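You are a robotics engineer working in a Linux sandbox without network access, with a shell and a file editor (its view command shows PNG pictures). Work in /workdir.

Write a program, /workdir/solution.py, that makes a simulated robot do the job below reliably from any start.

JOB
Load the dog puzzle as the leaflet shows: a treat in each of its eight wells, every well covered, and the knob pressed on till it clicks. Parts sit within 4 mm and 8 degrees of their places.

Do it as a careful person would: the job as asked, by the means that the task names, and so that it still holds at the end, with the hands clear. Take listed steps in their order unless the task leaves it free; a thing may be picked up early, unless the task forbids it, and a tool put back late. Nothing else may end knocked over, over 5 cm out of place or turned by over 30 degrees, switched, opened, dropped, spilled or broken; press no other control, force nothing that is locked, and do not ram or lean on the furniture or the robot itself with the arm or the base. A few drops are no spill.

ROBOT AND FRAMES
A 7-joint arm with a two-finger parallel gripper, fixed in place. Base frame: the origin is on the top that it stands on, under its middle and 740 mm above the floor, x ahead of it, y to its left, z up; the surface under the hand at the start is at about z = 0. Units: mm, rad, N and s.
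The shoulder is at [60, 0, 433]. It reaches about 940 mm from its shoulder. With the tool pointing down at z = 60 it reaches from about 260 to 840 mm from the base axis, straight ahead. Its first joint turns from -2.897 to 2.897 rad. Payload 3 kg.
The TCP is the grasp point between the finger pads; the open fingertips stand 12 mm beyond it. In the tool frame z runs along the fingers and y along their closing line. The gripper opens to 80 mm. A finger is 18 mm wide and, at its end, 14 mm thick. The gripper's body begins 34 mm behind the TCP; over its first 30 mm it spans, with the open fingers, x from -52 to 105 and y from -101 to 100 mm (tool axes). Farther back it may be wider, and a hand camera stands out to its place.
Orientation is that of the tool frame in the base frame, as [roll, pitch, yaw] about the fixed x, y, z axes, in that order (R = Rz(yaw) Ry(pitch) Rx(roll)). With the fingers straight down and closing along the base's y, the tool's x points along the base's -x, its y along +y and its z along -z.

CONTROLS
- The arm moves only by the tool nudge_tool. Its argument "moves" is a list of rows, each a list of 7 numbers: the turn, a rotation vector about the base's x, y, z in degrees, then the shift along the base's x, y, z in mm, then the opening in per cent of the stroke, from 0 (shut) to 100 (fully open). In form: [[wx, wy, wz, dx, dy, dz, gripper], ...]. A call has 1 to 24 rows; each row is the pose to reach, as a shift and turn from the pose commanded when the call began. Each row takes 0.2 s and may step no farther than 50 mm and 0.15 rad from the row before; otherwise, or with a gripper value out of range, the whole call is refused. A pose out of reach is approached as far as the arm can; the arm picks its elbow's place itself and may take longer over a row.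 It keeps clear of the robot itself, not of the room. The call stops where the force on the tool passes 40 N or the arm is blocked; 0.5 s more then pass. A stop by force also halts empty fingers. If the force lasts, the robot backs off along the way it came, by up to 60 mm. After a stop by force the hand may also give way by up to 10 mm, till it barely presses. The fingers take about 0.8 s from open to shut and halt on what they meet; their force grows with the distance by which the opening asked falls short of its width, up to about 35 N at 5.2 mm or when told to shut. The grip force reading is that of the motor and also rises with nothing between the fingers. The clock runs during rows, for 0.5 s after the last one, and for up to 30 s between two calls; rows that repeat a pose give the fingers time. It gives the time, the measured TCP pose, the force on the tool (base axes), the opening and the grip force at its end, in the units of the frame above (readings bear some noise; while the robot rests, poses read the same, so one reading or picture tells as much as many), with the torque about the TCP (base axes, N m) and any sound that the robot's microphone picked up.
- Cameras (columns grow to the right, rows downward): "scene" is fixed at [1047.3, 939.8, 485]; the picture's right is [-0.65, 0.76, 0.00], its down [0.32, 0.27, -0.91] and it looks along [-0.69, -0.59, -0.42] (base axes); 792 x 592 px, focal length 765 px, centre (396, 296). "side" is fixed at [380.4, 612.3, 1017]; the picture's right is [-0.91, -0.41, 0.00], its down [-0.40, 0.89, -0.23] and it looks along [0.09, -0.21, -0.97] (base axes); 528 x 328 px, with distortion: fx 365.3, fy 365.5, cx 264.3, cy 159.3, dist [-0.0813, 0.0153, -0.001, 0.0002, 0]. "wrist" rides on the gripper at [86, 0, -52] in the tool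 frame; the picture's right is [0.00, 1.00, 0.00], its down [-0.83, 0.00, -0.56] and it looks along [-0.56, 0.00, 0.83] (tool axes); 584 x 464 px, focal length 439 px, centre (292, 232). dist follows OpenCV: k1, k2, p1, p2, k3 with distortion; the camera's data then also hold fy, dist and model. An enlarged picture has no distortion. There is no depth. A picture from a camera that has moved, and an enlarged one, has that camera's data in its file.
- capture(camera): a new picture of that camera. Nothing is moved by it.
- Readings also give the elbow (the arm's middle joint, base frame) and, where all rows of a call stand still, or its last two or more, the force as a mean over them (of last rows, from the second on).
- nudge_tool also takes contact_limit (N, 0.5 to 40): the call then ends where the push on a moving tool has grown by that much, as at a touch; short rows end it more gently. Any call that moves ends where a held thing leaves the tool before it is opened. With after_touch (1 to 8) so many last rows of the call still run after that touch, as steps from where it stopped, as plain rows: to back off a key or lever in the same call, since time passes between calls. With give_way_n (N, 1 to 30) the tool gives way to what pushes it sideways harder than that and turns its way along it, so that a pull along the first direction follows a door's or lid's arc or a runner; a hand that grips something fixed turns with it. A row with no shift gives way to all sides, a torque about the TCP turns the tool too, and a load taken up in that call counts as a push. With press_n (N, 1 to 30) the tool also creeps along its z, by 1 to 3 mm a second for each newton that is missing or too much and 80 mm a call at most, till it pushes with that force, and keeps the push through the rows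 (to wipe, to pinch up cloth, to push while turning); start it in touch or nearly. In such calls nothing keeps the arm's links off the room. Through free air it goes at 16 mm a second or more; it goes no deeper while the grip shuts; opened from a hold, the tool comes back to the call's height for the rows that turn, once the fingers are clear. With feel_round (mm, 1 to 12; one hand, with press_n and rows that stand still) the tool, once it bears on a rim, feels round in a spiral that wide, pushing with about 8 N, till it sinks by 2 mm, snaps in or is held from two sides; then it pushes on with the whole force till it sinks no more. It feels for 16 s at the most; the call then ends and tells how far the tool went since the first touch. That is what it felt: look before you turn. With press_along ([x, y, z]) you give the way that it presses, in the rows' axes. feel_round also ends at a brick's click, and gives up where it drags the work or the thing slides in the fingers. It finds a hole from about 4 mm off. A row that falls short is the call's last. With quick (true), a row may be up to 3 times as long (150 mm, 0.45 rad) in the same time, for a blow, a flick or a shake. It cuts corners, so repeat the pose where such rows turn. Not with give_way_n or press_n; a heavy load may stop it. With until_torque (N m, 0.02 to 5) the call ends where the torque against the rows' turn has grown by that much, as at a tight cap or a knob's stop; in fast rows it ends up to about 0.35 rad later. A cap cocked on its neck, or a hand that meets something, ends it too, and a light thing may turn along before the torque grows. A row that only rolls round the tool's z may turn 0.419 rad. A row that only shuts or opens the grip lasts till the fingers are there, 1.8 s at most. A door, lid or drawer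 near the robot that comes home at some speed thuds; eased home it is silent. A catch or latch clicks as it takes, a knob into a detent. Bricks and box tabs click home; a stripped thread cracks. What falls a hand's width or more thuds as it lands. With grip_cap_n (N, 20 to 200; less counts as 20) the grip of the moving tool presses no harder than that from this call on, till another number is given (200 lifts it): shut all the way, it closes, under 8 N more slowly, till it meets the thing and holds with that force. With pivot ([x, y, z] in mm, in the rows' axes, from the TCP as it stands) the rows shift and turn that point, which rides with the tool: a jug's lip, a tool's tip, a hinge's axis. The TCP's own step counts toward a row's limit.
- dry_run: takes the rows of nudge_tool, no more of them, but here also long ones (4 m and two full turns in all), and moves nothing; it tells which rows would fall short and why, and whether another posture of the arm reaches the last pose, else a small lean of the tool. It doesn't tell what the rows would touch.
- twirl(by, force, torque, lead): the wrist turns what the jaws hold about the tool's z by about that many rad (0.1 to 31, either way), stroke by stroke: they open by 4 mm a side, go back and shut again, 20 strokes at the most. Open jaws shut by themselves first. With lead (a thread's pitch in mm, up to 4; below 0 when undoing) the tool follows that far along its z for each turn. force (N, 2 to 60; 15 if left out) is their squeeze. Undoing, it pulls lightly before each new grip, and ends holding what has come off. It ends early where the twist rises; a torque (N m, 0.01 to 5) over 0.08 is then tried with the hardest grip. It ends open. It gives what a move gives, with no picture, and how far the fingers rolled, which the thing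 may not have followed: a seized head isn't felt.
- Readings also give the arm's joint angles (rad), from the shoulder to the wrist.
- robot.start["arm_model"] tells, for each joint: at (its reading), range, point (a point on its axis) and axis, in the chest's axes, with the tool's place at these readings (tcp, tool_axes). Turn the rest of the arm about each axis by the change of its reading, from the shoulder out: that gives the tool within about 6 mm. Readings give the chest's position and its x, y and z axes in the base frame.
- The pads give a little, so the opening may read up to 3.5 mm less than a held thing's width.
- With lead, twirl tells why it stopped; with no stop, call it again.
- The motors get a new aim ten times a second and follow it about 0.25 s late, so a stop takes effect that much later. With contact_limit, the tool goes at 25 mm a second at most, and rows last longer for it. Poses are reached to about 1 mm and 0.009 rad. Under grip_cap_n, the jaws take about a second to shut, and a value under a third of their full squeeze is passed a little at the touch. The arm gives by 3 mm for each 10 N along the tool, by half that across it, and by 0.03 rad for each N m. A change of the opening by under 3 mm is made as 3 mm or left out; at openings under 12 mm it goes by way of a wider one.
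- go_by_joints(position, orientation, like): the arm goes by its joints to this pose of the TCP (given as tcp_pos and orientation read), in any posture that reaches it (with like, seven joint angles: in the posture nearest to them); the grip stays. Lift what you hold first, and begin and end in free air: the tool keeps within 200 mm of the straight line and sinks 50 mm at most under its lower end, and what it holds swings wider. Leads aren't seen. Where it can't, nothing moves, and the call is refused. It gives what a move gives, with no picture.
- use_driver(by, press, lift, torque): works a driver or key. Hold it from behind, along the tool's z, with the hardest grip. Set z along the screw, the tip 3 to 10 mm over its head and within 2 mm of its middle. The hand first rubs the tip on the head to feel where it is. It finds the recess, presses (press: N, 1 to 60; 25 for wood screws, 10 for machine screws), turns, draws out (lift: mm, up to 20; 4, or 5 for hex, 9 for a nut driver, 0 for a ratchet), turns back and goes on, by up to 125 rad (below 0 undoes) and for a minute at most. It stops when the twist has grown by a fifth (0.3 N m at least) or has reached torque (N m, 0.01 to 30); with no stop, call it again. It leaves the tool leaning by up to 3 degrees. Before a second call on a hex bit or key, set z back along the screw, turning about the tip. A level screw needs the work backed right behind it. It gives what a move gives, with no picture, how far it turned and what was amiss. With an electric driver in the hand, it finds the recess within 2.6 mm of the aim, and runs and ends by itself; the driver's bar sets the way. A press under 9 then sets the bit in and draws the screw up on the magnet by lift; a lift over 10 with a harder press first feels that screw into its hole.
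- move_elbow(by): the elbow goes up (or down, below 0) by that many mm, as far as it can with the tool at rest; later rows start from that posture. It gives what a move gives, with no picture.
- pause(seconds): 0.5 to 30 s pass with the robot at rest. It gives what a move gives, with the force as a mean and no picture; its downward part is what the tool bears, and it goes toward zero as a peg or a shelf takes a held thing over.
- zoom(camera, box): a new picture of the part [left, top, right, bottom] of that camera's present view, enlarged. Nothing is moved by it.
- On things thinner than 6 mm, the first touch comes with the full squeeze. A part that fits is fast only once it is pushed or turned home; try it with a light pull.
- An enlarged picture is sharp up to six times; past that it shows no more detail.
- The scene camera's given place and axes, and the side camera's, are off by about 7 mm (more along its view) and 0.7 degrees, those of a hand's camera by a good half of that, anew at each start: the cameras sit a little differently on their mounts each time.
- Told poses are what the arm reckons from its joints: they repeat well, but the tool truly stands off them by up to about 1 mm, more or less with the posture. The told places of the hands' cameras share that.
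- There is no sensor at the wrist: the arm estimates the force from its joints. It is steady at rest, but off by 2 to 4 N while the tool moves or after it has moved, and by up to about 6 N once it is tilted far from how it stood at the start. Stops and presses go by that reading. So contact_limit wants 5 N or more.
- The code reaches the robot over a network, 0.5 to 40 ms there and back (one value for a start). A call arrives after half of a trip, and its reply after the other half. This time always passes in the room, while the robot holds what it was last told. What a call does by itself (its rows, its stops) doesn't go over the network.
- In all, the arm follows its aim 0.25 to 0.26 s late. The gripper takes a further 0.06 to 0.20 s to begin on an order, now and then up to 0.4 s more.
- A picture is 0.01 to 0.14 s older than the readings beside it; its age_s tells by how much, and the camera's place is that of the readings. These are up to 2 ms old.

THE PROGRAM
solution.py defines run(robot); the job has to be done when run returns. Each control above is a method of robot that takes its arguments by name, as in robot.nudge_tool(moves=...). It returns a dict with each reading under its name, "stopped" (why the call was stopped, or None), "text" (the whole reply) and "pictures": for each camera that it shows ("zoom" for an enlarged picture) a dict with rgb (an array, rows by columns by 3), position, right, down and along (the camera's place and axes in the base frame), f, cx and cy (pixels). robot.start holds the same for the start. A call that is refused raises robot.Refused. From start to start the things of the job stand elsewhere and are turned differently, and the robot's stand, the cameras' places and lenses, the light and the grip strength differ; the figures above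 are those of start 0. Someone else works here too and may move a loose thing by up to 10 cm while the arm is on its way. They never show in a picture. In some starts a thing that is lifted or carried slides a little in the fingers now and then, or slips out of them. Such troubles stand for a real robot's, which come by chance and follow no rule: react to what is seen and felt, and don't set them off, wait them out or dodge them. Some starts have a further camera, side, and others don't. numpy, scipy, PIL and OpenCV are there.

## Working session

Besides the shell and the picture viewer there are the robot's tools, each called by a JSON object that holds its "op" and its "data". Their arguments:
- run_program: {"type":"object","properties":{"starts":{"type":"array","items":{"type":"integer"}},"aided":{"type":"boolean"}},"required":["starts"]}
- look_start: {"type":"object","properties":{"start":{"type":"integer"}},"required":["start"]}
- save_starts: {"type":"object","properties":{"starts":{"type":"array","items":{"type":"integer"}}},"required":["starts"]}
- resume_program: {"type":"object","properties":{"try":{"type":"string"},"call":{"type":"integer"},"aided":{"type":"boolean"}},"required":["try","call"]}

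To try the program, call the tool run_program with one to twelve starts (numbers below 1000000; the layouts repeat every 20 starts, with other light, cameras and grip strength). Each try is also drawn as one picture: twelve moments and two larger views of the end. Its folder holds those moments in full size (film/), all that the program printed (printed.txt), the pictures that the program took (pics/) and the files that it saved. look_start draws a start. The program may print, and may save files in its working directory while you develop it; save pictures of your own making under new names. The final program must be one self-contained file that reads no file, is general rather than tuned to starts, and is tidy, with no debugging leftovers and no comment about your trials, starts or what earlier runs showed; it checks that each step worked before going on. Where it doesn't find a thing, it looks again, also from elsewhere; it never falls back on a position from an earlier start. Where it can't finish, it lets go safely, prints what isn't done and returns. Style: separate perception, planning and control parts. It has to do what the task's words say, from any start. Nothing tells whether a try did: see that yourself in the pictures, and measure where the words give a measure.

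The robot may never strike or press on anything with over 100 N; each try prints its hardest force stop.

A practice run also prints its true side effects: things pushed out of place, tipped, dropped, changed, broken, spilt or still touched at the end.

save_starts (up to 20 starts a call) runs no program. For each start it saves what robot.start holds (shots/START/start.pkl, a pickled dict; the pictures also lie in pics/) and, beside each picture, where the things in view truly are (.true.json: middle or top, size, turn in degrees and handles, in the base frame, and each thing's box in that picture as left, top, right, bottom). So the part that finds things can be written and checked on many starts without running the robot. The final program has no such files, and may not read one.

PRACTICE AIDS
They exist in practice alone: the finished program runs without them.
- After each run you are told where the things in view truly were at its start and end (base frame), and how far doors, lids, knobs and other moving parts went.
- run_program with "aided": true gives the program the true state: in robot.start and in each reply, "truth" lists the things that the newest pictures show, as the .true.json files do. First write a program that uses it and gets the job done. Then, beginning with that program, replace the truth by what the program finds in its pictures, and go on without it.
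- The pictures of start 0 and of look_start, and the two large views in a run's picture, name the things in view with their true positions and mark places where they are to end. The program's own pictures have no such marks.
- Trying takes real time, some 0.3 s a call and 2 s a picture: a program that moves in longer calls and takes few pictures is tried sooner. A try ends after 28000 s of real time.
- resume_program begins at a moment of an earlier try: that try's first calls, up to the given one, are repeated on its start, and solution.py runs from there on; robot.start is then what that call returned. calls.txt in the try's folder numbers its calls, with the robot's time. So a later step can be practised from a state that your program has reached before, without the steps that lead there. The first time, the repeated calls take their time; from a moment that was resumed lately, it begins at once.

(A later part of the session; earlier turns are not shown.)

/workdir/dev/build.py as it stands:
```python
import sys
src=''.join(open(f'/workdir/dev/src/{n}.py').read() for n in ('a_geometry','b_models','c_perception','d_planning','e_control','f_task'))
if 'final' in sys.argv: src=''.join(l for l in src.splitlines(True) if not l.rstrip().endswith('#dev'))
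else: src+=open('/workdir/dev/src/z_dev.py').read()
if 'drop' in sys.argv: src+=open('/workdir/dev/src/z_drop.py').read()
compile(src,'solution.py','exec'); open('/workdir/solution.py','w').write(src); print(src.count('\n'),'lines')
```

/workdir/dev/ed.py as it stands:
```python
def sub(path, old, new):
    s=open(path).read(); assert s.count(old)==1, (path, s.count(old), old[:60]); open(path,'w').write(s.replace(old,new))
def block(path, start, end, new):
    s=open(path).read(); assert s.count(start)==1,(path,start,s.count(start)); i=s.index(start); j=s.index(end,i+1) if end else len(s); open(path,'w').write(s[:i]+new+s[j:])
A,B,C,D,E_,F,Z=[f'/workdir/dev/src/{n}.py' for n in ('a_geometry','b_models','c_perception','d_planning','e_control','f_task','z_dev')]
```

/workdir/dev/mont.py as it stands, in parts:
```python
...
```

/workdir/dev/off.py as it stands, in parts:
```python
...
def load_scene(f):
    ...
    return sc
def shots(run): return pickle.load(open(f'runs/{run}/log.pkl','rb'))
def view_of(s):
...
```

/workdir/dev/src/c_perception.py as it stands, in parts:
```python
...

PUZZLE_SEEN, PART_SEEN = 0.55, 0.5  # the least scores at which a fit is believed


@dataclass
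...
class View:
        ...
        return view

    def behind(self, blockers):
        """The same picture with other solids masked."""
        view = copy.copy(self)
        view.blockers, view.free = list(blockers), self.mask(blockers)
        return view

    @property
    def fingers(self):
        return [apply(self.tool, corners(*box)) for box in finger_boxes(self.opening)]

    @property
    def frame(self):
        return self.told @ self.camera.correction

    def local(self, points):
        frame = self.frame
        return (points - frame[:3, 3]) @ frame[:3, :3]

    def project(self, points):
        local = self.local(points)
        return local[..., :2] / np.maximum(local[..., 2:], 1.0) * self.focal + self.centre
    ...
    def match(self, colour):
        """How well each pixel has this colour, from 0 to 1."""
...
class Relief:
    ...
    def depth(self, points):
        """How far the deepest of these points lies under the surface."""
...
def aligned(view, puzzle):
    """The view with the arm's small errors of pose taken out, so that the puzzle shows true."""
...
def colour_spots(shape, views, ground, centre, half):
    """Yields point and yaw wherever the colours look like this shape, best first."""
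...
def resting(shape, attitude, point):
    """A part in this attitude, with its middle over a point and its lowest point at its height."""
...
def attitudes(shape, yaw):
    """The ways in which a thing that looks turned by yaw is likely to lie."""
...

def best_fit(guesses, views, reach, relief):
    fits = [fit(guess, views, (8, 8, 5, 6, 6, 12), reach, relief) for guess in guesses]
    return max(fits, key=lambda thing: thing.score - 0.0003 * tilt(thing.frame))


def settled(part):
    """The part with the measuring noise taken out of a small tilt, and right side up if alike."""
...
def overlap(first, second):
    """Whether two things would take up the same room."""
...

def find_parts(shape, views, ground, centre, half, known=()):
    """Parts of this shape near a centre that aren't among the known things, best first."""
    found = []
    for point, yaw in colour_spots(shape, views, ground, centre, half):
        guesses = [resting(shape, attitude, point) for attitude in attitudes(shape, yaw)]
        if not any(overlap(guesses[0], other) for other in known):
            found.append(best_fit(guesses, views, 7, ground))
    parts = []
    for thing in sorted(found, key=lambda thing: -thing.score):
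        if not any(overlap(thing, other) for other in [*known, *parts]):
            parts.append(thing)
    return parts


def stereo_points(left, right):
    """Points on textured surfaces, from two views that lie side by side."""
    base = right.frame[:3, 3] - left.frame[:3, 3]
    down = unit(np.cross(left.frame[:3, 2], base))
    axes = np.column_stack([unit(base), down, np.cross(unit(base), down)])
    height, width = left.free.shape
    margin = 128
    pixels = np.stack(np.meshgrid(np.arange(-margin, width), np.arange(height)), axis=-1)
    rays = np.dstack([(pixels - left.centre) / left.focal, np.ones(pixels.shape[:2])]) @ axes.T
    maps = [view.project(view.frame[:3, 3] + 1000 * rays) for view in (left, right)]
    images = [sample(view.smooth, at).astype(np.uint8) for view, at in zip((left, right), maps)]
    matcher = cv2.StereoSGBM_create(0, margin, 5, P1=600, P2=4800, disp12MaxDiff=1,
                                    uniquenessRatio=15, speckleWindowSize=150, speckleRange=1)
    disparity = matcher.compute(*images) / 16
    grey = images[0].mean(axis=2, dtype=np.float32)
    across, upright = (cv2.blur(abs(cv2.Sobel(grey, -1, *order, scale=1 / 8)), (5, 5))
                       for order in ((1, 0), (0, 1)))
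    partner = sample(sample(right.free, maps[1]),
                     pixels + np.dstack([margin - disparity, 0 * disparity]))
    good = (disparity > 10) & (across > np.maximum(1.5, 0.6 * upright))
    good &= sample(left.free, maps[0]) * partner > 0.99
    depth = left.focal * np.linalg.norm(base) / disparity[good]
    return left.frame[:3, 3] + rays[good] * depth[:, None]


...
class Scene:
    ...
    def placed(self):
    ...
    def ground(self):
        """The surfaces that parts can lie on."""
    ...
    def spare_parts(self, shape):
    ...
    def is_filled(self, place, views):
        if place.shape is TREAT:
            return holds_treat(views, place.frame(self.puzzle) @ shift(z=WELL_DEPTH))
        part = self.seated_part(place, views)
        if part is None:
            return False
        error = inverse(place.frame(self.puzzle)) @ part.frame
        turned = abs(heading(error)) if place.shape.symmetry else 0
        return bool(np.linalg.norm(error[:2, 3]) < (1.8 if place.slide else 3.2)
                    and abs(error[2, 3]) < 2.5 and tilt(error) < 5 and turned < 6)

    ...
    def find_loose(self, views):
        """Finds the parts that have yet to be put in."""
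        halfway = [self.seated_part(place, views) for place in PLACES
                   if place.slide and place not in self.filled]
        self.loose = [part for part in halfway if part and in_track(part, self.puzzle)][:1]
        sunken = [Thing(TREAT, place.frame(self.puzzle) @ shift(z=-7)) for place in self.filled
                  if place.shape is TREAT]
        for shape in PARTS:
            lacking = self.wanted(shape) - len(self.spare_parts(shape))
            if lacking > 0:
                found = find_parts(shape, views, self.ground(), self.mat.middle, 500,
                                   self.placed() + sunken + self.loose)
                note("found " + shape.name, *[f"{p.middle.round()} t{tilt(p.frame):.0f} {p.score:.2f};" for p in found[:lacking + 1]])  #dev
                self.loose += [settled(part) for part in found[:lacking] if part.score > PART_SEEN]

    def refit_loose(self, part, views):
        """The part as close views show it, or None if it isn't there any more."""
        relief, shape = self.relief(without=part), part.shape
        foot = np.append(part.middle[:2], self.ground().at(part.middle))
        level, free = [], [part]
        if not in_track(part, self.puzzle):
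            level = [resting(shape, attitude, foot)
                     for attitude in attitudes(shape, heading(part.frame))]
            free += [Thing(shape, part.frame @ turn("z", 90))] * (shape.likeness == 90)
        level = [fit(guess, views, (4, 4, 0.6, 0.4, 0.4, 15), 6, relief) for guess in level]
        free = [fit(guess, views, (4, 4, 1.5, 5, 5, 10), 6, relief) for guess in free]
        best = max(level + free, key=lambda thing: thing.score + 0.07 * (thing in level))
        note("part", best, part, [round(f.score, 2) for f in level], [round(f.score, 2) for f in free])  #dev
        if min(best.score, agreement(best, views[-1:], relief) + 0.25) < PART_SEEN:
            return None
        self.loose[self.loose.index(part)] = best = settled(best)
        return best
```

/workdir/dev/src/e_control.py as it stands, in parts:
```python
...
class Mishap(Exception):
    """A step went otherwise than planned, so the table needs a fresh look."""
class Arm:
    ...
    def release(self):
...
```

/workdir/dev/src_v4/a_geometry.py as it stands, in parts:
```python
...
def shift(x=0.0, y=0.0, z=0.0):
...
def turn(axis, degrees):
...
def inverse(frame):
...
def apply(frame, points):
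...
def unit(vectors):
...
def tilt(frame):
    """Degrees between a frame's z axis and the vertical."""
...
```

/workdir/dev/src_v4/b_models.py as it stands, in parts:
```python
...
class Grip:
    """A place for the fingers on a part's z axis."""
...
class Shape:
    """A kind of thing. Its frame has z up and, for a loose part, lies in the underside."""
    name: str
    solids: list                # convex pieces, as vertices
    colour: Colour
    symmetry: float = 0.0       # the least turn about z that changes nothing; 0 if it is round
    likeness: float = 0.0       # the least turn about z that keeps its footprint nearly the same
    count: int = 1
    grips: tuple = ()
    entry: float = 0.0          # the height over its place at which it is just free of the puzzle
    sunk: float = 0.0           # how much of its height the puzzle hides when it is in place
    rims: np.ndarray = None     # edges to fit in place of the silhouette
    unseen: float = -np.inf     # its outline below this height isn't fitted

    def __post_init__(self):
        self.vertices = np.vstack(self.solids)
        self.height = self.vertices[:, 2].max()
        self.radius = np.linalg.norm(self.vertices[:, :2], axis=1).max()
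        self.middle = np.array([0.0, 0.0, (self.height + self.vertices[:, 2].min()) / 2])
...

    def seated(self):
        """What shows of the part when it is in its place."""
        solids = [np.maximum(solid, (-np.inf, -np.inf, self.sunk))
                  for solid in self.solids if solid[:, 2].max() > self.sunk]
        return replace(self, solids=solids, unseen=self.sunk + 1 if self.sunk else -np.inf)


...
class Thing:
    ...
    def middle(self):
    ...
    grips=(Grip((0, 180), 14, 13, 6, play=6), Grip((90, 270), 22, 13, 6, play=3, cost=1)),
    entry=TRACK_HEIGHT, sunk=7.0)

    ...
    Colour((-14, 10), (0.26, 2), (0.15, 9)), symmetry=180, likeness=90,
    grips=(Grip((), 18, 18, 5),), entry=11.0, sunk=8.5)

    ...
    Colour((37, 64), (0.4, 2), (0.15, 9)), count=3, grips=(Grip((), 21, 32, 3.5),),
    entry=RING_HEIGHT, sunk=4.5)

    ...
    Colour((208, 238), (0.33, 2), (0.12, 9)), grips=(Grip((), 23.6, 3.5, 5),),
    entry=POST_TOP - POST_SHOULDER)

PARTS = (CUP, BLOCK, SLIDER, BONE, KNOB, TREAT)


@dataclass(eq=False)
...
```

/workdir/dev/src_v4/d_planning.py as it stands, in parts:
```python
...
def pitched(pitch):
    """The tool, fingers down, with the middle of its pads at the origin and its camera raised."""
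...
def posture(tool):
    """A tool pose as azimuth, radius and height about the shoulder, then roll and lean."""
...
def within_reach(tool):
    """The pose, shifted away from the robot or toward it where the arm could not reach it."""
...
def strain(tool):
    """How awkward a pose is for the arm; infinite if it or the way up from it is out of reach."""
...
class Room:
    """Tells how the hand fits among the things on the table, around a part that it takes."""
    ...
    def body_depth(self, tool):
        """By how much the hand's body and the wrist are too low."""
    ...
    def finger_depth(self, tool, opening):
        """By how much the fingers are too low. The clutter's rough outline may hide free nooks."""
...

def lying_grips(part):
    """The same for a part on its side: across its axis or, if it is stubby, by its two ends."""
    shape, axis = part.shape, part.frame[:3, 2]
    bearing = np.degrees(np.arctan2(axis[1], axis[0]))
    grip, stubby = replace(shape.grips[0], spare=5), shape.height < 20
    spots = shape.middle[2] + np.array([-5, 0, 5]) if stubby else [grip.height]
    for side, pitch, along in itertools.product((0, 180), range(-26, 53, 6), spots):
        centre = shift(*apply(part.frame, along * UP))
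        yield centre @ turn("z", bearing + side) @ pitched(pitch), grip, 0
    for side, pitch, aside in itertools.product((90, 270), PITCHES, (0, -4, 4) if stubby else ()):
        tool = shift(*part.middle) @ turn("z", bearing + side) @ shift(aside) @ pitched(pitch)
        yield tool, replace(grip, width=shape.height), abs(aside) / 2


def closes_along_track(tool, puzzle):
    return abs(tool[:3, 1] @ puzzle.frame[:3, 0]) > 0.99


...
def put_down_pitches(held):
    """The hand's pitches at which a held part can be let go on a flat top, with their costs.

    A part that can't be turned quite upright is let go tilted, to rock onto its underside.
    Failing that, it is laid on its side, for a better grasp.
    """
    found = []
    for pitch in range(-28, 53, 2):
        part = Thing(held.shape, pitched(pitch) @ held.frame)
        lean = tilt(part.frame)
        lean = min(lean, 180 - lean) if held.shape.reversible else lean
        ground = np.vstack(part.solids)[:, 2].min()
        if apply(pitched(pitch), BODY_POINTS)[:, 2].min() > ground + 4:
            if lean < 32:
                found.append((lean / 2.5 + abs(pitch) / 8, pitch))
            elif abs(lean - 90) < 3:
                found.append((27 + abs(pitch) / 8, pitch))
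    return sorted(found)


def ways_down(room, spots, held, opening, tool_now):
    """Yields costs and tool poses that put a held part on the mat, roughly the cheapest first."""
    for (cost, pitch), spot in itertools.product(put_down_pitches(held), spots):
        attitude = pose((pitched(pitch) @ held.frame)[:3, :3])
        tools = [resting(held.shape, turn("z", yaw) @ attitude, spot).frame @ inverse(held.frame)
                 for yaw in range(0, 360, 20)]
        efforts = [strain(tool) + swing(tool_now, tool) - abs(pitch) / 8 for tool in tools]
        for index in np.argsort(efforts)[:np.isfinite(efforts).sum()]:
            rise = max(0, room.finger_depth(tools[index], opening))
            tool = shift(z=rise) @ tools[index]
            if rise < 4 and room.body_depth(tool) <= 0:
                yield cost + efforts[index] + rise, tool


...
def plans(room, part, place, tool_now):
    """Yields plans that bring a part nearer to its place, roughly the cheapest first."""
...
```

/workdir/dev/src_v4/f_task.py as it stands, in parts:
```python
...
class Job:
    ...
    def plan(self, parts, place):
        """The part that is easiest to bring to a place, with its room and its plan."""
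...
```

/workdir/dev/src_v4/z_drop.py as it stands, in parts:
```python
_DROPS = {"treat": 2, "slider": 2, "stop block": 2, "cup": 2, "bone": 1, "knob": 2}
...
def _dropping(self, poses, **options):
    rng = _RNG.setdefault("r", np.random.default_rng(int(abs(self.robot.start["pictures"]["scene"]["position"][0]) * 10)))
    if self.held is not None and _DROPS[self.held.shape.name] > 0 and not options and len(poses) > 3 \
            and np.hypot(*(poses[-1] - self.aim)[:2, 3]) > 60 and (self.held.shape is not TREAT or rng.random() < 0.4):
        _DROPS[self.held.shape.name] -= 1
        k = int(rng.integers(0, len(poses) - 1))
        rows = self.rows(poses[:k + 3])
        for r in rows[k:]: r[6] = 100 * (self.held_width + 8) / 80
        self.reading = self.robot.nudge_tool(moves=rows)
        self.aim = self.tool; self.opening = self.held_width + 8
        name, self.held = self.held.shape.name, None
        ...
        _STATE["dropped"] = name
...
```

```bash
cd /workdir && python3 - <<'EOF'
exec(open('/workdir/dev/ed.py').read())
# models
sub(B,'''    grips: tuple = ()
    entry''','''    grips: tuple = ()
    tumbles: tuple = ()         # axis and degrees of the other ways in which it lies after a fall
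    entry''')
sub(B,'''    def seated(self):
''','''    @property
    def stubby(self):
        """Whether it is a short cylinder."""
        return self.name in ("treat", "knob")

    def seated(self):
''')
sub(B,'''    entry=TRACK_HEIGHT, sunk=7.0)''','''    tumbles=(("y", 90), ("x", 118), ("y", 138), ("x", 180)), entry=TRACK_HEIGHT, sunk=7.0)''')
sub(B,'''    grips=(Grip((), 18, 18, 5),), entry=11.0, sunk=8.5)''','''    grips=(Grip((), 18, 18, 5),), entry=11.0, sunk=8.5,
    tumbles=(("x", 90), ("y", 90), ("x", 133), ("y", 138), ("x", 180)))''')
sub(B,'''    entry=RING_HEIGHT, sunk=4.5)''','''    tumbles=(("y", 118), ("y", 180)), entry=RING_HEIGHT, sunk=4.5)''')
sub(B,'''    entry=POST_TOP - POST_SHOULDER)''','''    tumbles=(("y", 90),), entry=POST_TOP - POST_SHOULDER)''')
sub(B,'''PARTS = (CUP, BLOCK, SLIDER, BONE, KNOB, TREAT)
''','''PARTS = (CUP, BLOCK, SLIDER, BONE, KNOB, TREAT)
WAIST = 7.5     # all parts are at their widest about this far above their undersides
''')
# perception
sub(C,'''PUZZLE_SEEN, PART_SEEN = 0.55, 0.5  # the least scores at which a fit is believed
''','''PUZZLE_SEEN, PART_SEEN = 0.55, 0.5  # the least scores at which a fit is believed
PART_CLEAR = 0.68                   # the score above which no better fit is looked for
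''')
sub(C,'''def best_fit(guesses''','''def tumbled_attitudes(shape):
    """The ways in which a part may lie after a fall."""
    return [turn("z", yaw) @ turn(*tumble) for tumble in shape.tumbles for yaw in range(0, 360, 30)]


def best_fit(guesses''')
block(C,'def find_parts(','def stereo_points','''def distinct(things, known, least):
    """Those that score this much and take up room of their own, best first."""
    kept = []
    for thing in sorted(things, key=lambda thing: -thing.score):
        if thing.score > least and not any(overlap(thing, other) for other in known + kept):
            kept.append(thing)
    return kept


def find_parts(shape, count, views, ground, known):
    """Up to so many parts of this shape that aren't among the known things."""
    def search(spots, attitudes_at):
        return [best_fit([resting(shape, attitude, point) for attitude in attitudes_at(yaw)],
                         views, 7, ground) for point, yaw in spots]

    def apart(spots, things):
        return [(point, yaw) for point, yaw in spots
                if not any(overlap(resting(shape, IDENTITY, point), other) for other in things)]

    spots = apart(colour_spots(shape, views, ground, ground.centre, 500), known)
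    found = search(spots, lambda yaw: attitudes(shape, yaw))
    clear = distinct(found, known, PART_CLEAR)
    if shape.tumbles and len(clear) < count:
        found += search(apart(spots, clear)[:count - len(clear) + 1],
                        lambda yaw: tumbled_attitudes(shape))
    note("found " + shape.name, *[f"{p.middle.round()} t{tilt(p.frame):.0f} {p.score:.2f};" for p in distinct(found, known, 0)[:count + 1]], "TUMBLED" * (len(found) > len(spots)))  #dev
    return [settled(part) for part in distinct(found, known, PART_SEEN)[:count]]


''')
block(C,'''                found = find_parts(shape, views, self.ground()''','''    def refit_loose''','''                self.loose += find_parts(shape, lacking, views, self.ground(),
                                         self.placed() + sunken + self.loose)

''')
# planning
block(D,'def lying_grips(','def closes_along_track','''def lying_grips(part):
    """The same for a part that has tumbled: across its body or, if it is stubby, by its ends."""
    shape, axis = part.shape, part.frame[:3, 2]
    across = list(part.frame[:3, :2].T) if shape.symmetry else [unit(np.cross(UP, axis))]
    waist = shift(*apply(part.frame, WAIST * UP))
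    for closing in across + [axis] * shape.stubby:
        grip = Grip((), round(np.ptp(np.vstack(part.solids) @ closing), 1), floor=0, spare=5)
        if abs(closing[2]) < 0.25 and 10 < grip.width < FULL_OPENING - 20:
            bearing = np.degrees(np.arctan2(closing[1], closing[0]))
            for side, pitch, aside in itertools.product((90, 270), range(-26, 53, 6), (0, -5, 5)):
                yield waist @ turn("z", bearing + side) @ shift(aside) @ pitched(pitch), grip, 0


''')
block(D,'''    A part that can't be turned quite''','def ways_down','''    A part that can't be turned quite upright is let go tilted, to rock onto its underside or at
    least nearer to it. A stubby one may also be laid on its side, for a better grasp.
    """
    found = []
    for pitch in range(-28, 53, 2):
        part = Thing(held.shape, pitched(pitch) @ held.frame)
        lean = tilt(part.frame)
        lean = min(lean, 180 - lean) if held.shape.reversible else lean
        on_side = held.shape.stubby and abs(lean - 90) < 3
        cost = 27 if on_side else lean / 2.5 + 15 * (lean > 32)
        if apply(pitched(pitch), BODY_POINTS)[:, 2].min() > np.vstack(part.solids)[:, 2].min() + 4:
            found.append((cost + abs(pitch) / 8, pitch))
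    return sorted(found)


''')
sub(F,'''            if part is None:
                raise Mishap(f"the {place.shape.name} has moved")''','''            if part is None:
                scene.failed_grasps.append(plan.grasp.tool)
                raise Mishap(f"the {place.shape.name} has moved")''')
EOF
cat > dev/t_a.py <<'EOF'
exec(open('dev/off.py').read())
def note(*a): print(*a) if a[0].startswith('found') else None
import re
run='023_start65'; S=shots(run); L=open(f'runs/{run}/log.txt').read().splitlines()
v=[int(re.findall(r'view (\d+)',l)[0]) for l in L[843:908] if ' view ' in l]; print(v)
sc=load_scene(f'runs/{run}/scene7.pkl'); views=[aligned(view_of(S[k]),sc.puzzle) for k in v]
t=time.time(); sc.find_loose(views); print(time.time()-t)
part=sc.spare_parts(BLOCK)[0]; print(part.frame)
room=Room(sc,part); t=time.time()
for p in itertools.islice(plans(room,part,PLACES[10],S[v[-1]]['tool']),4):
    held=inverse(p.grasp.tool)@part.frame
    print(round(p.cost),p.staged,posture(p.grasp.tool),p.grasp.width,posture(p.release),tilt(p.release@held))
print(time.time()-t)
EOF
python3 dev/t_a.py
```

```text
[156, 157, 158, 159, 160, 161, 162, 163, 164, 165, 166, 167, 168, 169, 170, 171, 172, 173]
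found cup [222. 106.  30.] t2 0.87; [200. 280.  30.] t1 0.81; [200. 200.  31.] t3 0.80; [441. -53.  27.] t1 0.20; 
found stop block [580. 188.  25.] t132 0.84; TUMBLED
found bone [263. 384.  16.] t1 0.75; [507. -12.   8.] t11 0.24; 
found knob [393. 351.  17.] t3 0.91; 
15.483190536499023
[[ -0.   -0.7  -0.7 591.8]
 [ -1.    0.    0.  188.2]
 [  0.    0.7  -0.7  35.2]
 [  0.    0.    0.    1. ]]
67 True [ 19.7 557.3  32.7 159.8 -11.8 -31.9] 51.6 [ 15.4 563.   34.5 164.6   7.5  27. ] 69.77778682461926
67 True [ 19.6 562.   32.7 159.9 -11.7 -31.9] 51.6 [ 15.4 565.3  30.1 164.6   7.4  27. ] 69.77778682461926
68 True [ 19.9 552.8  32.9 159.6  -9.8 -26.2] 51.6 [ 15.5 560.6  38.6 164.5   7.5  27. ] 75.77776302643946
68 True [ 19.5 562.9  33.1 -20.   -4.8 -13.2] 51.6 [ 15.  563.9  28.9 -35.   29.8  42.6] 65.77780370561305
1.1205096244812012
```

```bash
cd /workdir && python3 - <<'EOF'
exec(open('/workdir/dev/ed.py').read())
Zd='/workdir/dev/src/z_drop.py'
sub(Zd,'''        rows = self.rows(poses[:k + 3])
''','''        path = poses[:k + 3]
        if _DROPS[self.held.shape.name] == 0 and self.held.shape is not BONE:
            k = min(k, 8); path = poses[:k + 1]
            path = path + [within_reach(shift(z=4 * i) @ path[-1] @ turn("y", 7 * i)) for i in range(1, 9)]
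            path += path[-1:] * 3; k = len(path) - 2
        rows = self.rows(path)
''')
EOF
python3 dev/build.py drop
```

```text
1979 lines
```

{"op": "run_program", "data": {"starts": [61,65,46,50], "aided": true}}

```text
start 61: the program ran to its end; ended at 1389 s after 792 calls; force stops 0; side effects: none; picture: runs/028_start61/film.png
truly, at the start (base frame, mm): dog puzzle base middle [355.0, 490.0, 34.0], turned 90.0 degrees; meaty dog treat middle [227.0, 301.0, 16.0], turned 144.0 degrees; meaty dog treat middle [335.0, 193.0, 8.0], turned 176.0 degrees; meaty dog treat middle [221.0, 359.0, 16.0], turned -37.0 degrees; meaty dog treat middle [384.0, 195.0, 8.0], turned 76.0 degrees; meaty dog treat middle [461.0, 197.0, 8.0], turned -68.0 degrees; meaty dog treat middle [519.0, 272.0, 16.0], turned -135.0 degrees; meaty dog treat middle [248.0, 254.0, 16.0], turned 38.0 degrees; meaty dog treat middle [464.0, 283.0, 16.0], turned -58.0 degrees; sliding cover middle [518.0, 204.0, 18.0], turned 72.0 degrees; sliding cover middle [508.0, 360.0, 22.0], turned 90.0 degrees; stop block middle [547.0, 455.0, 24.0], turned -128.0 degrees; hiding cup middle [246.0, 705.0, 30.0], turned 110.0 degrees; hiding cup middle [350.0, 700.0, 30.0], turned 90.0 degrees; hiding cup middle [441.0, 701.0, 30.0], turned -141.0 degrees; swivel bone middle [515.0, 650.0, 15.0], turned 90.0 degrees
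truly, at the end (base frame, mm): dog puzzle base middle [355.0, 490.0, 34.0], turned 90.0 degrees; meaty dog treat middle [347.0, 556.0, 22.0], turned 22.0 degrees; meaty dog treat middle [289.0, 587.0, 22.0], turned -55.0 degrees; meaty dog treat middle [315.0, 389.0, 22.0], turned -95.0 degrees; meaty dog treat middle [289.0, 526.0, 22.0], turned 79.0 degrees; meaty dog treat middle [414.0, 542.0, 22.0], turned -58.0 degrees; meaty dog treat middle [415.0, 490.0, 22.0], turned -106.0 degrees; meaty dog treat middle [416.0, 437.0, 22.0], turned 41.0 degrees; meaty dog treat middle [315.0, 463.0, 22.0], turned -47.0 degrees; sliding cover middle [514.0, 435.0, 22.0], turned 60.0 degrees; sliding cover middle [474.0, 357.0, 34.0], turned 75.0 degrees; stop block middle [547.0, 455.0, 24.0], turned -128.0 degrees; hiding cup middle [246.0, 705.0, 30.0], turned 110.0 degrees; hiding cup middle [350.0, 700.0, 30.0], turned 90.0 degrees; hiding cup middle [441.0, 701.0, 30.0], turned -141.0 degrees; swivel bone middle [515.0, 650.0, 15.0], turned 90.0 degrees
Looking again: the treat slipped out.
Looking again: the treat slipped out.
Looking again: the slider slipped out.
Looking again: the slider slipped out.
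Looking again: the slider was missed.
Looking again: the slider was missed.
Looking again: the slider has moved.
Looking again: the slider was missed.
Looking again: the slider has moved.
Looking again: the slider was missed.
Looking again: the slider was missed.
Stopping: the left slider failed too often.
Not done: left slider, right slider, stop block, cup 1, cup 2, cup 3, bone, knob

start 65: the program ran to its end; ended at 1661 s after 944 calls; force stops 0; side effects: none; picture: runs/028_start65/film.png
truly, at the start (base frame, mm): dog puzzle base middle [401.0, 166.0, 34.0], turned 85.0 degrees; meaty dog treat middle [708.0, 189.0, 8.0], turned 168.0 degrees; meaty dog treat middle [648.0, 131.0, 16.0], turned 114.0 degrees; meaty dog treat middle [626.0, 47.0, 8.0], turned 53.0 degrees; meaty dog treat middle [626.0, 94.0, 16.0], turned 22.0 degrees; meaty dog treat middle [716.0, 274.0, 8.0], turned 98.0 degrees; meaty dog treat middle [538.0, 61.0, 9.0], turned 163.0 degrees; meaty dog treat middle [586.0, 89.0, 16.0], turned 73.0 degrees; meaty dog treat middle [708.0, 337.0, 8.0], turned -122.0 degrees; sliding cover middle [559.0, 279.0, 22.0], turned 86.0 degrees; sliding cover middle [540.0, 358.0, 22.0], turned -180.0 degrees; stop block middle [450.0, 362.0, 24.0], turned -180.0 degrees; hiding cup middle [222.0, 106.0, 30.0], turned -30.0 degrees; hiding cup middle [200.0, 200.0, 30.0], turned -180.0 degrees; hiding cup middle [200.0, 280.0, 30.0], turned -180.0 degrees; swivel bone middle [263.0, 384.0, 15.0], turned -148.0 degrees
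truly, at the end (base frame, mm): dog puzzle base middle [401.0, 166.0, 34.0], turned 85.0 degrees; meaty dog treat middle [398.0, 233.0, 22.0], turned 61.0 degrees; meaty dog treat middle [457.0, 107.0, 22.0], turned 121.0 degrees; meaty dog treat middle [359.0, 142.0, 22.0], turned 73.0 degrees; meaty dog treat middle [338.0, 207.0, 22.0], turned 47.0 degrees; meaty dog treat middle [352.0, 69.0, 22.0], turned 79.0 degrees; meaty dog treat middle [343.0, 268.0, 22.0], turned 164.0 degrees; meaty dog treat middle [465.0, 214.0, 22.0], turned 97.0 degrees; meaty dog treat middle [462.0, 161.0, 22.0], turned -134.0 degrees; sliding cover middle [725.0, 422.0, 16.0], turned 117.0 degrees; sliding cover middle [456.0, 108.0, 47.0], turned 85.0 degrees; stop block middle [450.0, 362.0, 24.0], turned -180.0 degrees; hiding cup middle [222.0, 106.0, 30.0], turned -30.0 degrees; hiding cup middle [200.0, 200.0, 30.0], turned -180.0 degrees; hiding cup middle [200.0, 280.0, 30.0], turned -180.0 degrees; swivel bone middle [263.0, 384.0, 15.0], turned -148.0 degrees
Looking again: the treat slipped out.
Looking again: the treat slipped out.
Looking again: the slider slipped out.
Looking again: the left slider can't be put in as it is held.
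Looking again: the slider slipped out.
Looking again: no slider was found.
Looking again: no slider was found.
Looking again: no slider was found.
Looking again: no slider was found.
Looking again: no slider was found.
Looking again: no slider was found.
Looking again: no slider was found.
Looking again: no slider was found.
Looking again: no slider was found.
Stopping: the right slider failed too often.
Not done: right slider, stop block, cup 1, cup 2, cup 3, bone, knob

start 46: the program ran to its end; ended at 629 s after 271 calls; force stops 0; side effects: none; picture: runs/028_start46/film.png
truly, at the start (base frame, mm): dog puzzle base middle [458.0, 166.0, 33.0], turned 93.0 degrees; meaty dog treat middle [692.0, 109.0, 16.0], turned 55.0 degrees; meaty dog treat middle [708.0, 388.0, 16.0], turned 19.0 degrees; meaty dog treat middle [746.0, 221.0, 8.0], turned -161.0 degrees; meaty dog treat middle [699.0, 156.0, 16.0], turned -138.0 degrees; meaty dog treat middle [689.0, 38.0, 8.0], turned 152.0 degrees; meaty dog treat middle [653.0, 382.0, 16.0], turned 148.0 degrees; meaty dog treat middle [793.0, 276.0, 8.0], turned -125.0 degrees; meaty dog treat middle [692.0, 196.0, 16.0], turned 179.0 degrees; sliding cover middle [798.0, 376.0, 14.0], turned 160.0 degrees; sliding cover middle [612.0, 127.0, 22.0], turned 80.0 degrees; stop block middle [479.0, 365.0, 24.0], turned -143.0 degrees; hiding cup middle [268.0, 135.0, 30.0], turned -40.0 degrees; hiding cup middle [270.0, 209.0, 30.0], turned -9.0 degrees; hiding cup middle [250.0, 280.0, 30.0], turned -180.0 degrees; swivel bone middle [286.0, 377.0, 15.0], turned -5.0 degrees
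truly, at the end (base frame, mm): dog puzzle base middle [458.0, 166.0, 33.0], turned 93.0 degrees; meaty dog treat middle [686.0, 109.0, 16.0], turned 55.0 degrees; meaty dog treat middle [602.0, 210.0, 16.0], turned 49.0 degrees; meaty dog treat middle [494.0, 89.0, 49.0], turned 162.0 degrees; meaty dog treat middle [591.0, 354.0, 16.0], turned -118.0 degrees; meaty dog treat middle [689.0, 38.0, 8.0], turned 152.0 degrees; meaty dog treat middle [635.0, 299.0, 16.0], turned 138.0 degrees; meaty dog treat middle [793.0, 276.0, 8.0], turned -125.0 degrees; meaty dog treat middle [671.0, 204.0, 16.0], turned -179.0 degrees; sliding cover middle [798.0, 376.0, 14.0], turned 160.0 degrees; sliding cover middle [612.0, 127.0, 22.0], turned 80.0 degrees; stop block middle [479.0, 365.0, 24.0], turned -143.0 degrees; hiding cup middle [268.0, 135.0, 30.0], turned -40.0 degrees; hiding cup middle [270.0, 209.0, 30.0], turned -9.0 degrees; hiding cup middle [250.0, 280.0, 30.0], turned -180.0 degrees; swivel bone middle [286.0, 377.0, 15.0], turned -5.0 degrees
Looking again: the treat slipped out.
Looking again: the treat slipped out.
Stopping: the treat 1 failed too often.
Not done: treat 1, treat 2, treat 3, treat 4, treat 5, treat 6, treat 7, treat 8, left slider, right slider, stop block, cup 1, cup 2, cup 3, bone, knob

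start 50: the program ran to its end; ended at 1307 s after 771 calls; force stops 0; side effects: none; picture: runs/028_start50/film.png
truly, at the start (base frame, mm): dog puzzle base middle [460.0, 305.0, 34.0], turned -180.0 degrees; meaty dog treat middle [690.0, 303.0, 16.0], turned -9.0 degrees; meaty dog treat middle [724.0, 216.0, 16.0], turned -16.0 degrees; meaty dog treat middle [792.0, 388.0, 8.0], turned 5.0 degrees; meaty dog treat middle [714.0, 160.0, 8.0], turned 165.0 degrees; meaty dog treat middle [782.0, 161.0, 8.0], turned -21.0 degrees; meaty dog treat middle [650.0, 320.0, 16.0], turned 157.0 degrees; meaty dog treat middle [643.0, 266.0, 16.0], turned -107.0 degrees; meaty dog treat middle [627.0, 189.0, 16.0], turned -75.0 degrees; sliding cover middle [609.0, 453.0, 22.0], turned 110.0 degrees; sliding cover middle [559.0, 164.0, 20.0], turned 178.0 degrees; stop block middle [500.0, 462.0, 24.0], turned -180.0 degrees; hiding cup middle [232.0, 226.0, 30.0], turned 69.0 degrees; hiding cup middle [250.0, 300.0, 30.0], turned -180.0 degrees; hiding cup middle [283.0, 397.0, 30.0], turned 8.0 degrees; swivel bone middle [233.0, 476.0, 15.0], turned 2.0 degrees
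truly, at the end (base frame, mm): dog puzzle base middle [460.0, 305.0, 34.0], turned -180.0 degrees; meaty dog treat middle [512.0, 364.0, 22.0], turned 10.0 degrees; meaty dog treat middle [487.0, 265.0, 22.0], turned -9.0 degrees; meaty dog treat middle [394.0, 296.0, 22.0], turned -78.0 degrees; meaty dog treat middle [407.0, 364.0, 22.0], turned -166.0 degrees; meaty dog treat middle [561.0, 265.0, 22.0], turned 7.0 degrees; meaty dog treat middle [362.0, 239.0, 22.0], turned 165.0 degrees; meaty dog treat middle [424.0, 239.0, 22.0], turned -105.0 degrees; meaty dog treat middle [460.0, 364.0, 22.0], turned -44.0 degrees; sliding cover middle [561.0, 420.0, 35.0], turned -180.0 degrees; sliding cover middle [542.0, 139.0, 15.0], turned 4.0 degrees; stop block middle [500.0, 462.0, 24.0], turned -180.0 degrees; hiding cup middle [232.0, 226.0, 30.0], turned 69.0 degrees; hiding cup middle [250.0, 300.0, 30.0], turned -180.0 degrees; hiding cup middle [283.0, 397.0, 30.0], turned 8.0 degrees; swivel bone middle [233.0, 476.0, 15.0], turned 2.0 degrees
Looking again: the treat slipped out.
Looking again: the treat 8 can't be put in as it is held.
Looking again: the treat slipped out.
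Looking again: the slider slipped out.
Looking again: the slider slipped out.
Looking again: no way was found to take a slider.
Looking again: no way was found to take a slider.
Looking again: no way was found to take a slider.
Looking again: no way was found to take a slider.
Looking again: no way was found to take a slider.
Looking again: no way was found to take a slider.
Looking again: no way was found to take a slider.
Stopping: the left slider failed too often.
Not done: left slider, right slider, stop block, cup 1, cup 2, cup 3, bone, knob
```

```bash
cd /workdir && grep -n "DROP\|MISHAP\|found treat\|^plan\|put down\|^held" runs/028_start46/log.txt | cut -c1-200 | awk 'NR<4 || !/^[0-9]*:plan/ || (++n%3==0)' | head -40
```

```text
50:found treat [746. 221.  10.] t2 0.93; [708. 387.  18.] t1 0.93; [690.  38.  10.] t3 0.93; [793. 275.  10.] t2 0.92; [654. 382.  17.] t4 0.91; [692. 109.  18.] t5 0.88; [692. 196.  17.] t4 0.88; [69
52:plan treat 1 [746. 221.  10.] cost 1.4/2.8  [ 18. 721.  19.  -3.  -0.  -0.] [ 10. 369.  47. -52.   0.  -0.] 34.6
56:plan treat 1 [746. 221.   8.] cost 0.2/1.5  [ 18. 721.  18. -18.  -0.  -0.] [ 10. 369.  47. -58.   0.  -0.] 34.6
67:DROP treat [442.  70. 102.] 
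68:MISHAP the treat slipped out
120:found treat [708. 388.  17.] t1 0.93; [689.  38.   9.] t2 0.93; [793. 276.   9.] t1 0.92; [494.  89.  50.] t2 0.92; [654. 382.  16.] t4 0.90; [699. 156.  17.] t5 0.89; [692. 196.  16.] t4 0.88; [6
127:plan treat 1 [708. 388.  16.] cost 1.0/1.9  [ 31. 756.  25. 119.   0.   0.] [ 10. 368.  46. 115.   0.  -0.] 34.6
137:DROP treat [601. 212. 112.] thud
138:MISHAP the treat slipped out
209:found treat [793. 276.   9.] t2 0.95; [690.  38.   9.] t2 0.92; [602. 210.  17.] t91 0.92; [494.  89.  50.] t2 0.90; [654. 382.  16.] t5 0.90; [693. 109.  16.] t6 0.89; [700. 156.  16.] t6 0.89; [
216:plan treat 1 [653. 382.  16.] cost 0.0/12.1 staged [ 33. 706.  25. 117.   0.   0.] [ 27. 648.  26. 113.   0.   0.] 34.6
230:put down treat [635.6 298.4  16.2] h-14.8 t0.3 sc 0.00 [ 27. 648.  26. 113.   0.   0.]
239:plan treat 1 [699. 156.  16.] cost 0.0/12.0 staged [ 14. 658.  26. 106.   0.   0.] [ 34. 638.  26. 106.   0.   0.] 34.6
253:put down treat [590.1 354.1  16.3] h16.5 t0.1 sc 0.00 [ 34. 638.  26. 106.   0.   0.]
262:plan treat 1 [692. 109.  16.] cost 0.0/12.0 staged [ 10. 642.  26. 110.   0.   0.] [ 10. 635.  26. 110.   0.   0.] 34.6
275:put down treat [685.8 108.8  16.5] h-4.1 t0.0 sc 0.00 [ 10. 635.  26. 110.   0.   0.]
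284:plan treat 1 [692. 196.  16.] cost 0.0/12.0 staged [ 17. 662.  26. 103.   0.   0.] [ 18. 644.  26. 102.   0.   0.] 34.6
297:put down treat [670.5 203.9  16.1] h-3.7 t0.0 sc 0.00 [ 18. 644.  26. 102.   0.   0.]
306:plan treat 1 [671. 203.  16.] cost 0.0/12.0 staged [ 18. 644.  26. 102.   0.   0.] [ 18. 644.  26. 102.   0.   0.] 34.6
318:put down treat [670.4 203.7  16.6] h-5.8 t0.0 sc 0.00 [ 18. 643.  26. 102.   0.   0.]
327:plan treat 1 [671. 204.  16.] cost 0.0/12.0 staged [ 18. 644.  26. 102.   0.   0.] [ 18. 644.  26. 102.   0.   0.] 34.6
340:put down treat [670.8 203.8  16.3] h-4.8 t0.0 sc 0.00 [ 18. 644.  25. 102.   0.   0.]
349:plan treat 1 [671. 204.  16.] cost 0.0/12.0 staged [ 18. 644.  26. 102.   0.   0.] [ 18. 644.  26. 102.   0.   0.] 34.6
361:put down treat [670.6 203.4  16.7] h-6.5 t0.0 sc 0.00 [ 18. 644.  26. 102.   0.   0.]
```

```bash
cd /workdir && python3 - <<'EOF'
import cv2,numpy as np
ims=[cv2.resize(cv2.imread(f'runs/028_start46/scene{i}.png'),None,fx=.45,fy=.45,interpolation=cv2.INTER_AREA) for i in (2,3)]
cv2.imwrite('dev/img/a.png',np.hstack(ims))
EOF
```

```text
(no output)
```

View /workdir/dev/img/a.png

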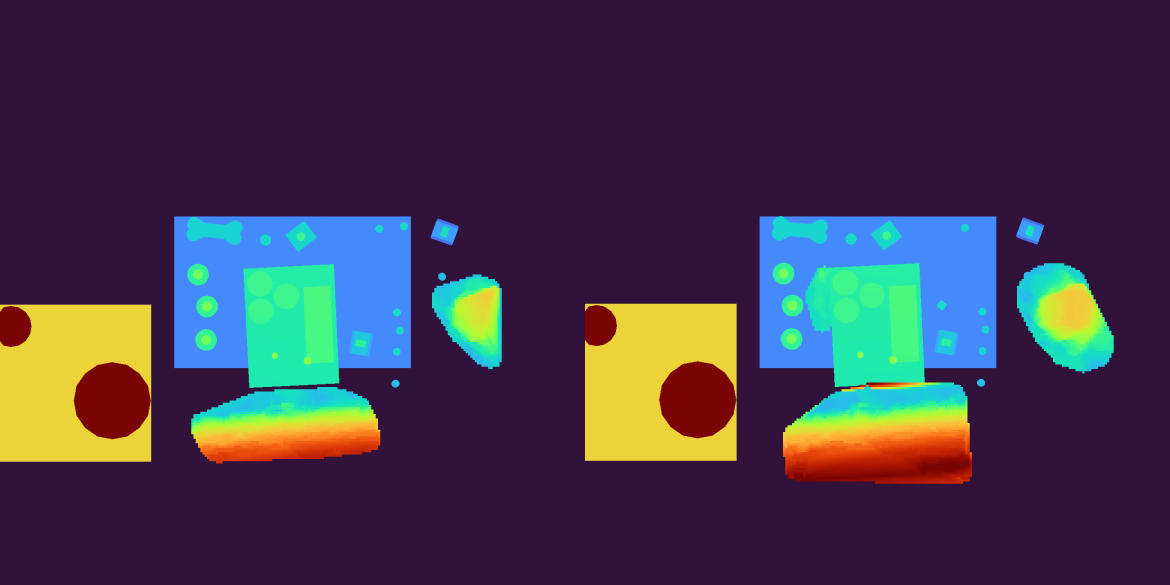

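```bash
cd /workdir && for s in 61 65 50; do echo == $s; grep -n "DROP sl\|MISHAP\|found slider\|^plan.*slider\|put down sl\|TRUTH" runs/028_start$s/log.txt | sed -n '/DROP sl/,$p' | sed "s/'foot_top_z': \[[^]]*\]//g; s/  */ /g" | cut -c1-170 | awk '!/plan/ || (++n%3==1)' | head -17; done
```

```text
== 61
495:DROP slider [424. 473. 113.] 
496:MISHAP the slider slipped out
534:found slider [508. 428. 23.] t138 0.87; [508. 360. 22.] t5 0.87; [407. 112. 9.] t17 0.49; TUMBLED
538:TRUTH {'centre': [509.0, 427.0, 23.0], 'yaw': 115.0, 'tilt': 138, } {'centre': [508.0, 360.0, 22.0], 'yaw': 90.0, 'tilt': 0, }
539:plan left slider [508. 360. 22.] cost 2.6/7.8 [ 39. 575. 33. 51. 4. 2.] [ 54. 605. 59. 36. -0. 0.] 40
554:DROP slider [470. 421. 125.] 
555:MISHAP the slider slipped out
615:found slider [505. 440. 45.] t1 0.84; [467. 359. 24.] t161 0.54; [251. 12. 21.] t8 0.45; TUMBLED
619:TRUTH {'centre': [506.0, 439.0, 22.0], 'yaw': 60.0, 'tilt': 180, } {'centre': [475.0, 357.0, 34.0], 'yaw': 75.0, 'tilt': 45, }
620:plan left slider [505. 440. 45.] cost 0.2/0.4 [ 45. 626. 56. 105. 0. 0.] [ 54. 605. 59. 126. -0. 0.] 32
635:MISHAP the slider was missed
694:found slider [505. 440. 44.] t2 0.82; [467. 359. 24.] t161 0.55; [251. 12. 21.] t8 0.47; TUMBLED
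698:plan left slider [505. 440. 44.] cost 2.7/4.8 [ 45. 626. 56. 105. -12. -2.] [ 54. 605. 59. 126. -8. -6.] 32
713:MISHAP the slider was missed
768:found slider [505. 440. 45.] t0 0.84; [467. 359. 24.] t161 0.54; [251. 13. 23.] t7 0.45; TUMBLED
772:plan left slider [505. 440. 45.] cost 2.1/7.4 [ 45. 626. 56. 15. 0. -0.] [ 54. 605. 59. 36. -0. 0.] 40
780:MISHAP the slider has moved
== 65
504:DROP slider [478. 190. 105.] 
505:MISHAP the slider slipped out
543:found slider [559. 279. 21.] t1 0.90; [489. 210. 57.] t3 0.87; [788. 261. 13.] t8 0.39; 
547:TRUTH {'centre': [559.0, 279.0, 22.0], 'yaw': 86.0, 'tilt': 0, } {'centre': [489.0, 210.0, 57.0], 'yaw': 112.0, 'tilt': 0, }
548:plan left slider [559. 279. 21.] cost 2.0/5.5 [ 29. 571. 33. 147. -6. -8.] [ 22. 431. 59. 153. -5. -9.] 32
562:MISHAP the left slider can't be put in as it is held
569:put down slider [593.4 319.7 22. ] h90.4 t0.2 sc 0.00 [ 31. 621. 33. 149. -5. -9.]
641:found slider [594. 319. 21.] t1 0.93; [489. 210. 57.] t3 0.88; [788. 262. 13.] t7 0.39; 
645:plan left slider [594. 319. 21.] cost 2.0/5.5 [ 31. 622. 33. 149. -5. -9.] [ 22. 431. 59. 153. -4. -9.] 32
660:DROP slider [581. 302. 143.] thud
661:MISHAP the slider slipped out
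726:found slider [489. 210. 57.] t3 0.88; [787. 262. 14.] t7 0.39; [893. 102. 15.] t7 0.38; TUMBLED
730:TRUTH {'centre': [725.0, 422.0, 16.0], 'yaw': 117.0, 'tilt': 118, } {'centre': [489.0, 210.0, 57.0], 'yaw': 112.0, 'tilt': 0, }
731:plan left slider [489. 210. 57.] cost 1.8/2.1 [ 26. 478. 69. -4. -0. 3.] [ 22. 431. 59. -27. 0. -0.] 32
763:plan left slider [461. 152. 47.] cost 0.0/0.1 [ 21. 429. 59. -26. 0. 0.] [ 22. 432. 59. -27. 0. 0.] 32
783:MISHAP no slider was found
824:found slider [788. 261. 13.] t8 0.39; [832. 116. 14.] t4 0.31; TUMBLED
== 50
570:DROP slider [513. 399. 88.] 
571:MISHAP the slider slipped out
608:found slider [558. 164. 19.] t18 0.83; [560. 418. 25.] t162 0.54; [841. 361. 6.] t6 0.50; TUMBLED
612:TRUTH {'centre': [561.0, 424.0, 34.0], 'yaw': -179.0, 'tilt': 46, } {'centre': [559.0, 164.0, 20.0], 'yaw': 178.0, 'tilt': 18, }
613:plan left slider [558. 164. 19.] cost 6.0/12.9 [ 18. 524. 31. 71. -16. 6.] [ 43. 543. 59. 47. -26. 24.] 32
628:DROP slider [549. 200. 136.] thud
629:MISHAP the slider slipped out
688:found slider [542. 140. 15.] t138 0.89; [561. 419. 32.] t113 0.44; [841. 361. 6.] t6 0.43; TUMBLED
692:TRUTH {'centre': [561.0, 420.0, 35.0], 'yaw': -180.0, 'tilt': 62, } {'centre': [542.0, 139.0, 15.0], 'yaw': 4.0, 'tilt': 138, }
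693:MISHAP no way was found to take a slider
749:found slider [542. 140. 15.] t138 0.88; [840. 361. 6.] t6 0.45; [561. 420. 31.] t112 0.43; TUMBLED
753:MISHAP no way was found to take a slider
808:found slider [542. 140. 15.] t138 0.87; [841. 366. -10.] t150 0.50; [941. 202. 17.] t12 0.45; TUMBLED
812:MISHAP no way was found to take a slider
872:found slider [542. 140. 15.] t138 0.88; [561. 420. 32.] t113 0.43; [939. 203. 20.] t11 0.43; TUMBLED
876:MISHAP no way was found to take a slider
933:found slider [542. 140. 15.] t138 0.88; [561. 420. 31.] t112 0.43; [840. 361. 6.] t6 0.42; TUMBLED
```

```bash
cd /workdir && grep -n "SLID" runs/01[3-8]*/log.txt runs/02[12]*/log.txt | python3 -c "
import sys,re,numpy as np
for l in sys.stdin:
    m=re.search(r'runs/(\S+)/log.txt:(\d+):held (\D+) .* sc (\S+) d\[([^]]*)\] r\[([^]]*)\]',l)
    if not m: continue
    d=np.array(m[5].split(),float)
    if np.linalg.norm(d)>3.5: print(m[1],m[2],m[3],m[4],d,m[6])
"; grep -c "" /dev/null; for r in runs/01[3-8]* runs/02[12]*; do [ -f $r/printed.txt ] && grep -H "has moved\|slipped" $r/printed.txt; done | sed 's/runs\///; s/\/printed.txt:Looking again//' | sort | uniq -c
```

```text
013_start40 191 treat 0.78 [-0.2 -0.2  4.4]   0.1 -13.2   0.1
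013_start46 617 bone 0.86 [-0.3 -0.1  7.2]  0.1  1.  -0.1
017_start51 264 treat [ 0.76 [-3.2 -0.5  2.2]  0.2  3.8 -0.3
017_start51 300 treat 0.88 [-1.3 -0.2  3.3] -0.  13.6 -0.4
018_start49 262 treat 0.41 [-4.3  0.3  4. ] -0.1 10.3  0.3
018_start50 288 treat 0.64 [-5.2 -0.   1.8]   0.2 -22.1   0.5
018_start58 164 treat 0.65 [ 8.6  0.1 -7.6]  -0.1 -14.1  -0. 
018_start58 171 treat 0.90 [-9.2 -0.3  8.4]  0.  11.4 -0. 
022_start62 368 slider 0.41 [0.3 0.4 4.7]  -3.4 -15.7  11.7
022_start62 374 slider [ 0.92 [ 3.2  0.6 -5.1] -2.   7.   5.2
022_start65 287 treat 0.72 [ 5.7  0.1 -1.8] 0.3 8.6 1.5
022_start67 230 treat 0.54 [-5.4 -0.1  5.7]  0.1 13.4 -0. 
022_start69 343 treat 0.85 [-2.5 -0.1  5.3] -0.1 17.9 -0.1
022_start69 636 bone [ 0.73 [ 0.1 -0.   7.2] -0.   0.4  0.1
0
      1 013_start40: the slider has moved.
      1 013_start43: the cup has moved.
      1 013_start46: the stop block slipped out.
      1 017_start46: the slider has moved.
      1 017_start47: the cup has moved.
      1 017_start51: the stop block slipped out.
      1 018_start49: the stop block has moved.
      5 018_start53: the treat has moved.
      2 018_start55: the treat has moved.
     10 018_start56: the treat has moved.
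      1 018_start58: the cup has moved.
      6 018_start59: the treat has moved.
      1 021_start59: the stop block slipped out.
      1 022_start63: the cup has moved.
      1 022_start65: the slider has moved.
      1 022_start66: the bone has moved.
      1 022_start67: the slider has moved.
```

```bash
cd /workdir && python3 - <<'EOF'
import glob,re,collections,numpy as np
N={'cup':3,'stop block':1,'slider':2,'bone':1,'knob':1,'treat':8}
lo=collections.defaultdict(list); nx=collections.defaultdict(list)
for f in sorted(glob.glob('runs/01[78]*/log.txt')+glob.glob('runs/02[128]*/log.txt')):
    seen=set()
    for l in open(f):
        m=re.match(r'found (\D+) \[',l)
        if m and m[1] not in seen:
            seen.add(m[1]); s=[float(x) for x in re.findall(r' (\d\.\d\d);',l)]
            if len(s)>=N[m[1]]: lo[m[1]].append(s[N[m[1]]-1])
            if len(s)>N[m[1]]: nx[m[1]].append(s[N[m[1]]])
for n in N: print(n,'true lowest',sorted(lo[n])[:6],'false highest',sorted(nx[n])[-6:])
EOF
cat > dev/t_a.py <<'EOF'
exec(open('dev/off.py').read())
sc=load_scene('runs/028_start50/scene7.pkl'); part=sc.spare_parts(SLIDER)[0]; print(part.frame)
room=Room(sc,part)
for tool,grip,cost in list(lying_grips(part))[::6]:
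    print(posture(tool),grip.width,round(strain(tool),1),round(room.finger_depth(tool,grip.width+10),1),round(room.body_depth(tool),1),round(room.part.depth(apply(tool,BODY_POINTS)),1))
EOF
python3 dev/t_a.py
```

```text
cup true lowest [0.77, 0.78, 0.79, 0.79, 0.79, 0.81] false highest [0.14, 0.15, 0.15, 0.16, 0.17, 0.17]
stop block true lowest [0.82, 0.82, 0.84, 0.84, 0.84, 0.84] false highest [0.14, 0.14, 0.14, 0.15, 0.15, 0.16]
slider true lowest [0.81, 0.81, 0.81, 0.83, 0.83, 0.84] false highest [0.48, 0.49, 0.49, 0.5, 0.5, 0.52]
bone true lowest [0.75, 0.75, 0.76, 0.77, 0.78, 0.78] false highest [0.28, 0.31, 0.31, 0.32, 0.34, 0.34]
knob true lowest [0.83, 0.84, 0.84, 0.85, 0.85, 0.85] false highest [0.2, 0.2, 0.23, 0.24, 0.25, 0.28]
treat true lowest [0.75, 0.78, 0.78, 0.79, 0.79, 0.79] false highest [0.55, 0.55, 0.56, 0.57, 0.58, 0.6]
[[ -0.7  -0.1   0.7 532.8]
 [ -0.    1.    0.1 138.9]
 [ -0.7   0.   -0.7  24.5]
 [  0.    0.    0.    1. ]]
[ 16.2 499.   21.6 168.4   5.2  25.5] 46.0 4.7 12.7 122.0 -10.7
[ 16.3 498.4  21.9 168.4   2.8  13.7] 46.0 3.0 12.3 113.1 -13.0
[ 16.3 497.8  21.9 168.4   0.4   2. ] 46.0 1.3 11.4 107.5 -14.0
[ 16.3 497.2  21.9 168.4  -2.   -9.8] 46.0 2.4 12.1 107.1 -12.0
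[ 16.3 496.6  21.7 168.3  -4.4 -21.5] 46.0 4.1 12.7 109.3 -11.8
[ 16.3 496.1  21.4 168.3  -6.9 -33.3] 46.0 inf 12.8 116.8 -8.1
[ 16.3 495.6  21.  168.3  -9.3 -45. ] 46.0 inf 15.6 125.3 -11.1
[ 16.3 496.4  21.6 -11.7  -5.3 -25.5] 46.0 3.7 12.7 111.8 -10.7
[ 16.3 497.   21.9 -11.7  -2.8 -13.7] 46.0 2.0 12.3 105.7 -10.7
[ 16.3 497.6  21.9 -11.6  -0.4  -2. ] 46.0 0.3 11.4 106.6 -13.7
[ 16.3 498.2  21.9 -11.6   2.    9.8] 46.0 1.4 12.1 111.1 -13.9
[ 16.2 498.8  21.7 -11.6   4.4  21.5] 46.0 3.1 12.7 117.6 -11.8
[ 16.2 499.3  21.4 -11.6   6.8  33.3] 46.0 4.8 12.8 127.2 -10.5
[ 16.2 499.8  21.  -11.6   9.2  45.1] 46.0 6.5 15.6 136.2 -13.4
```

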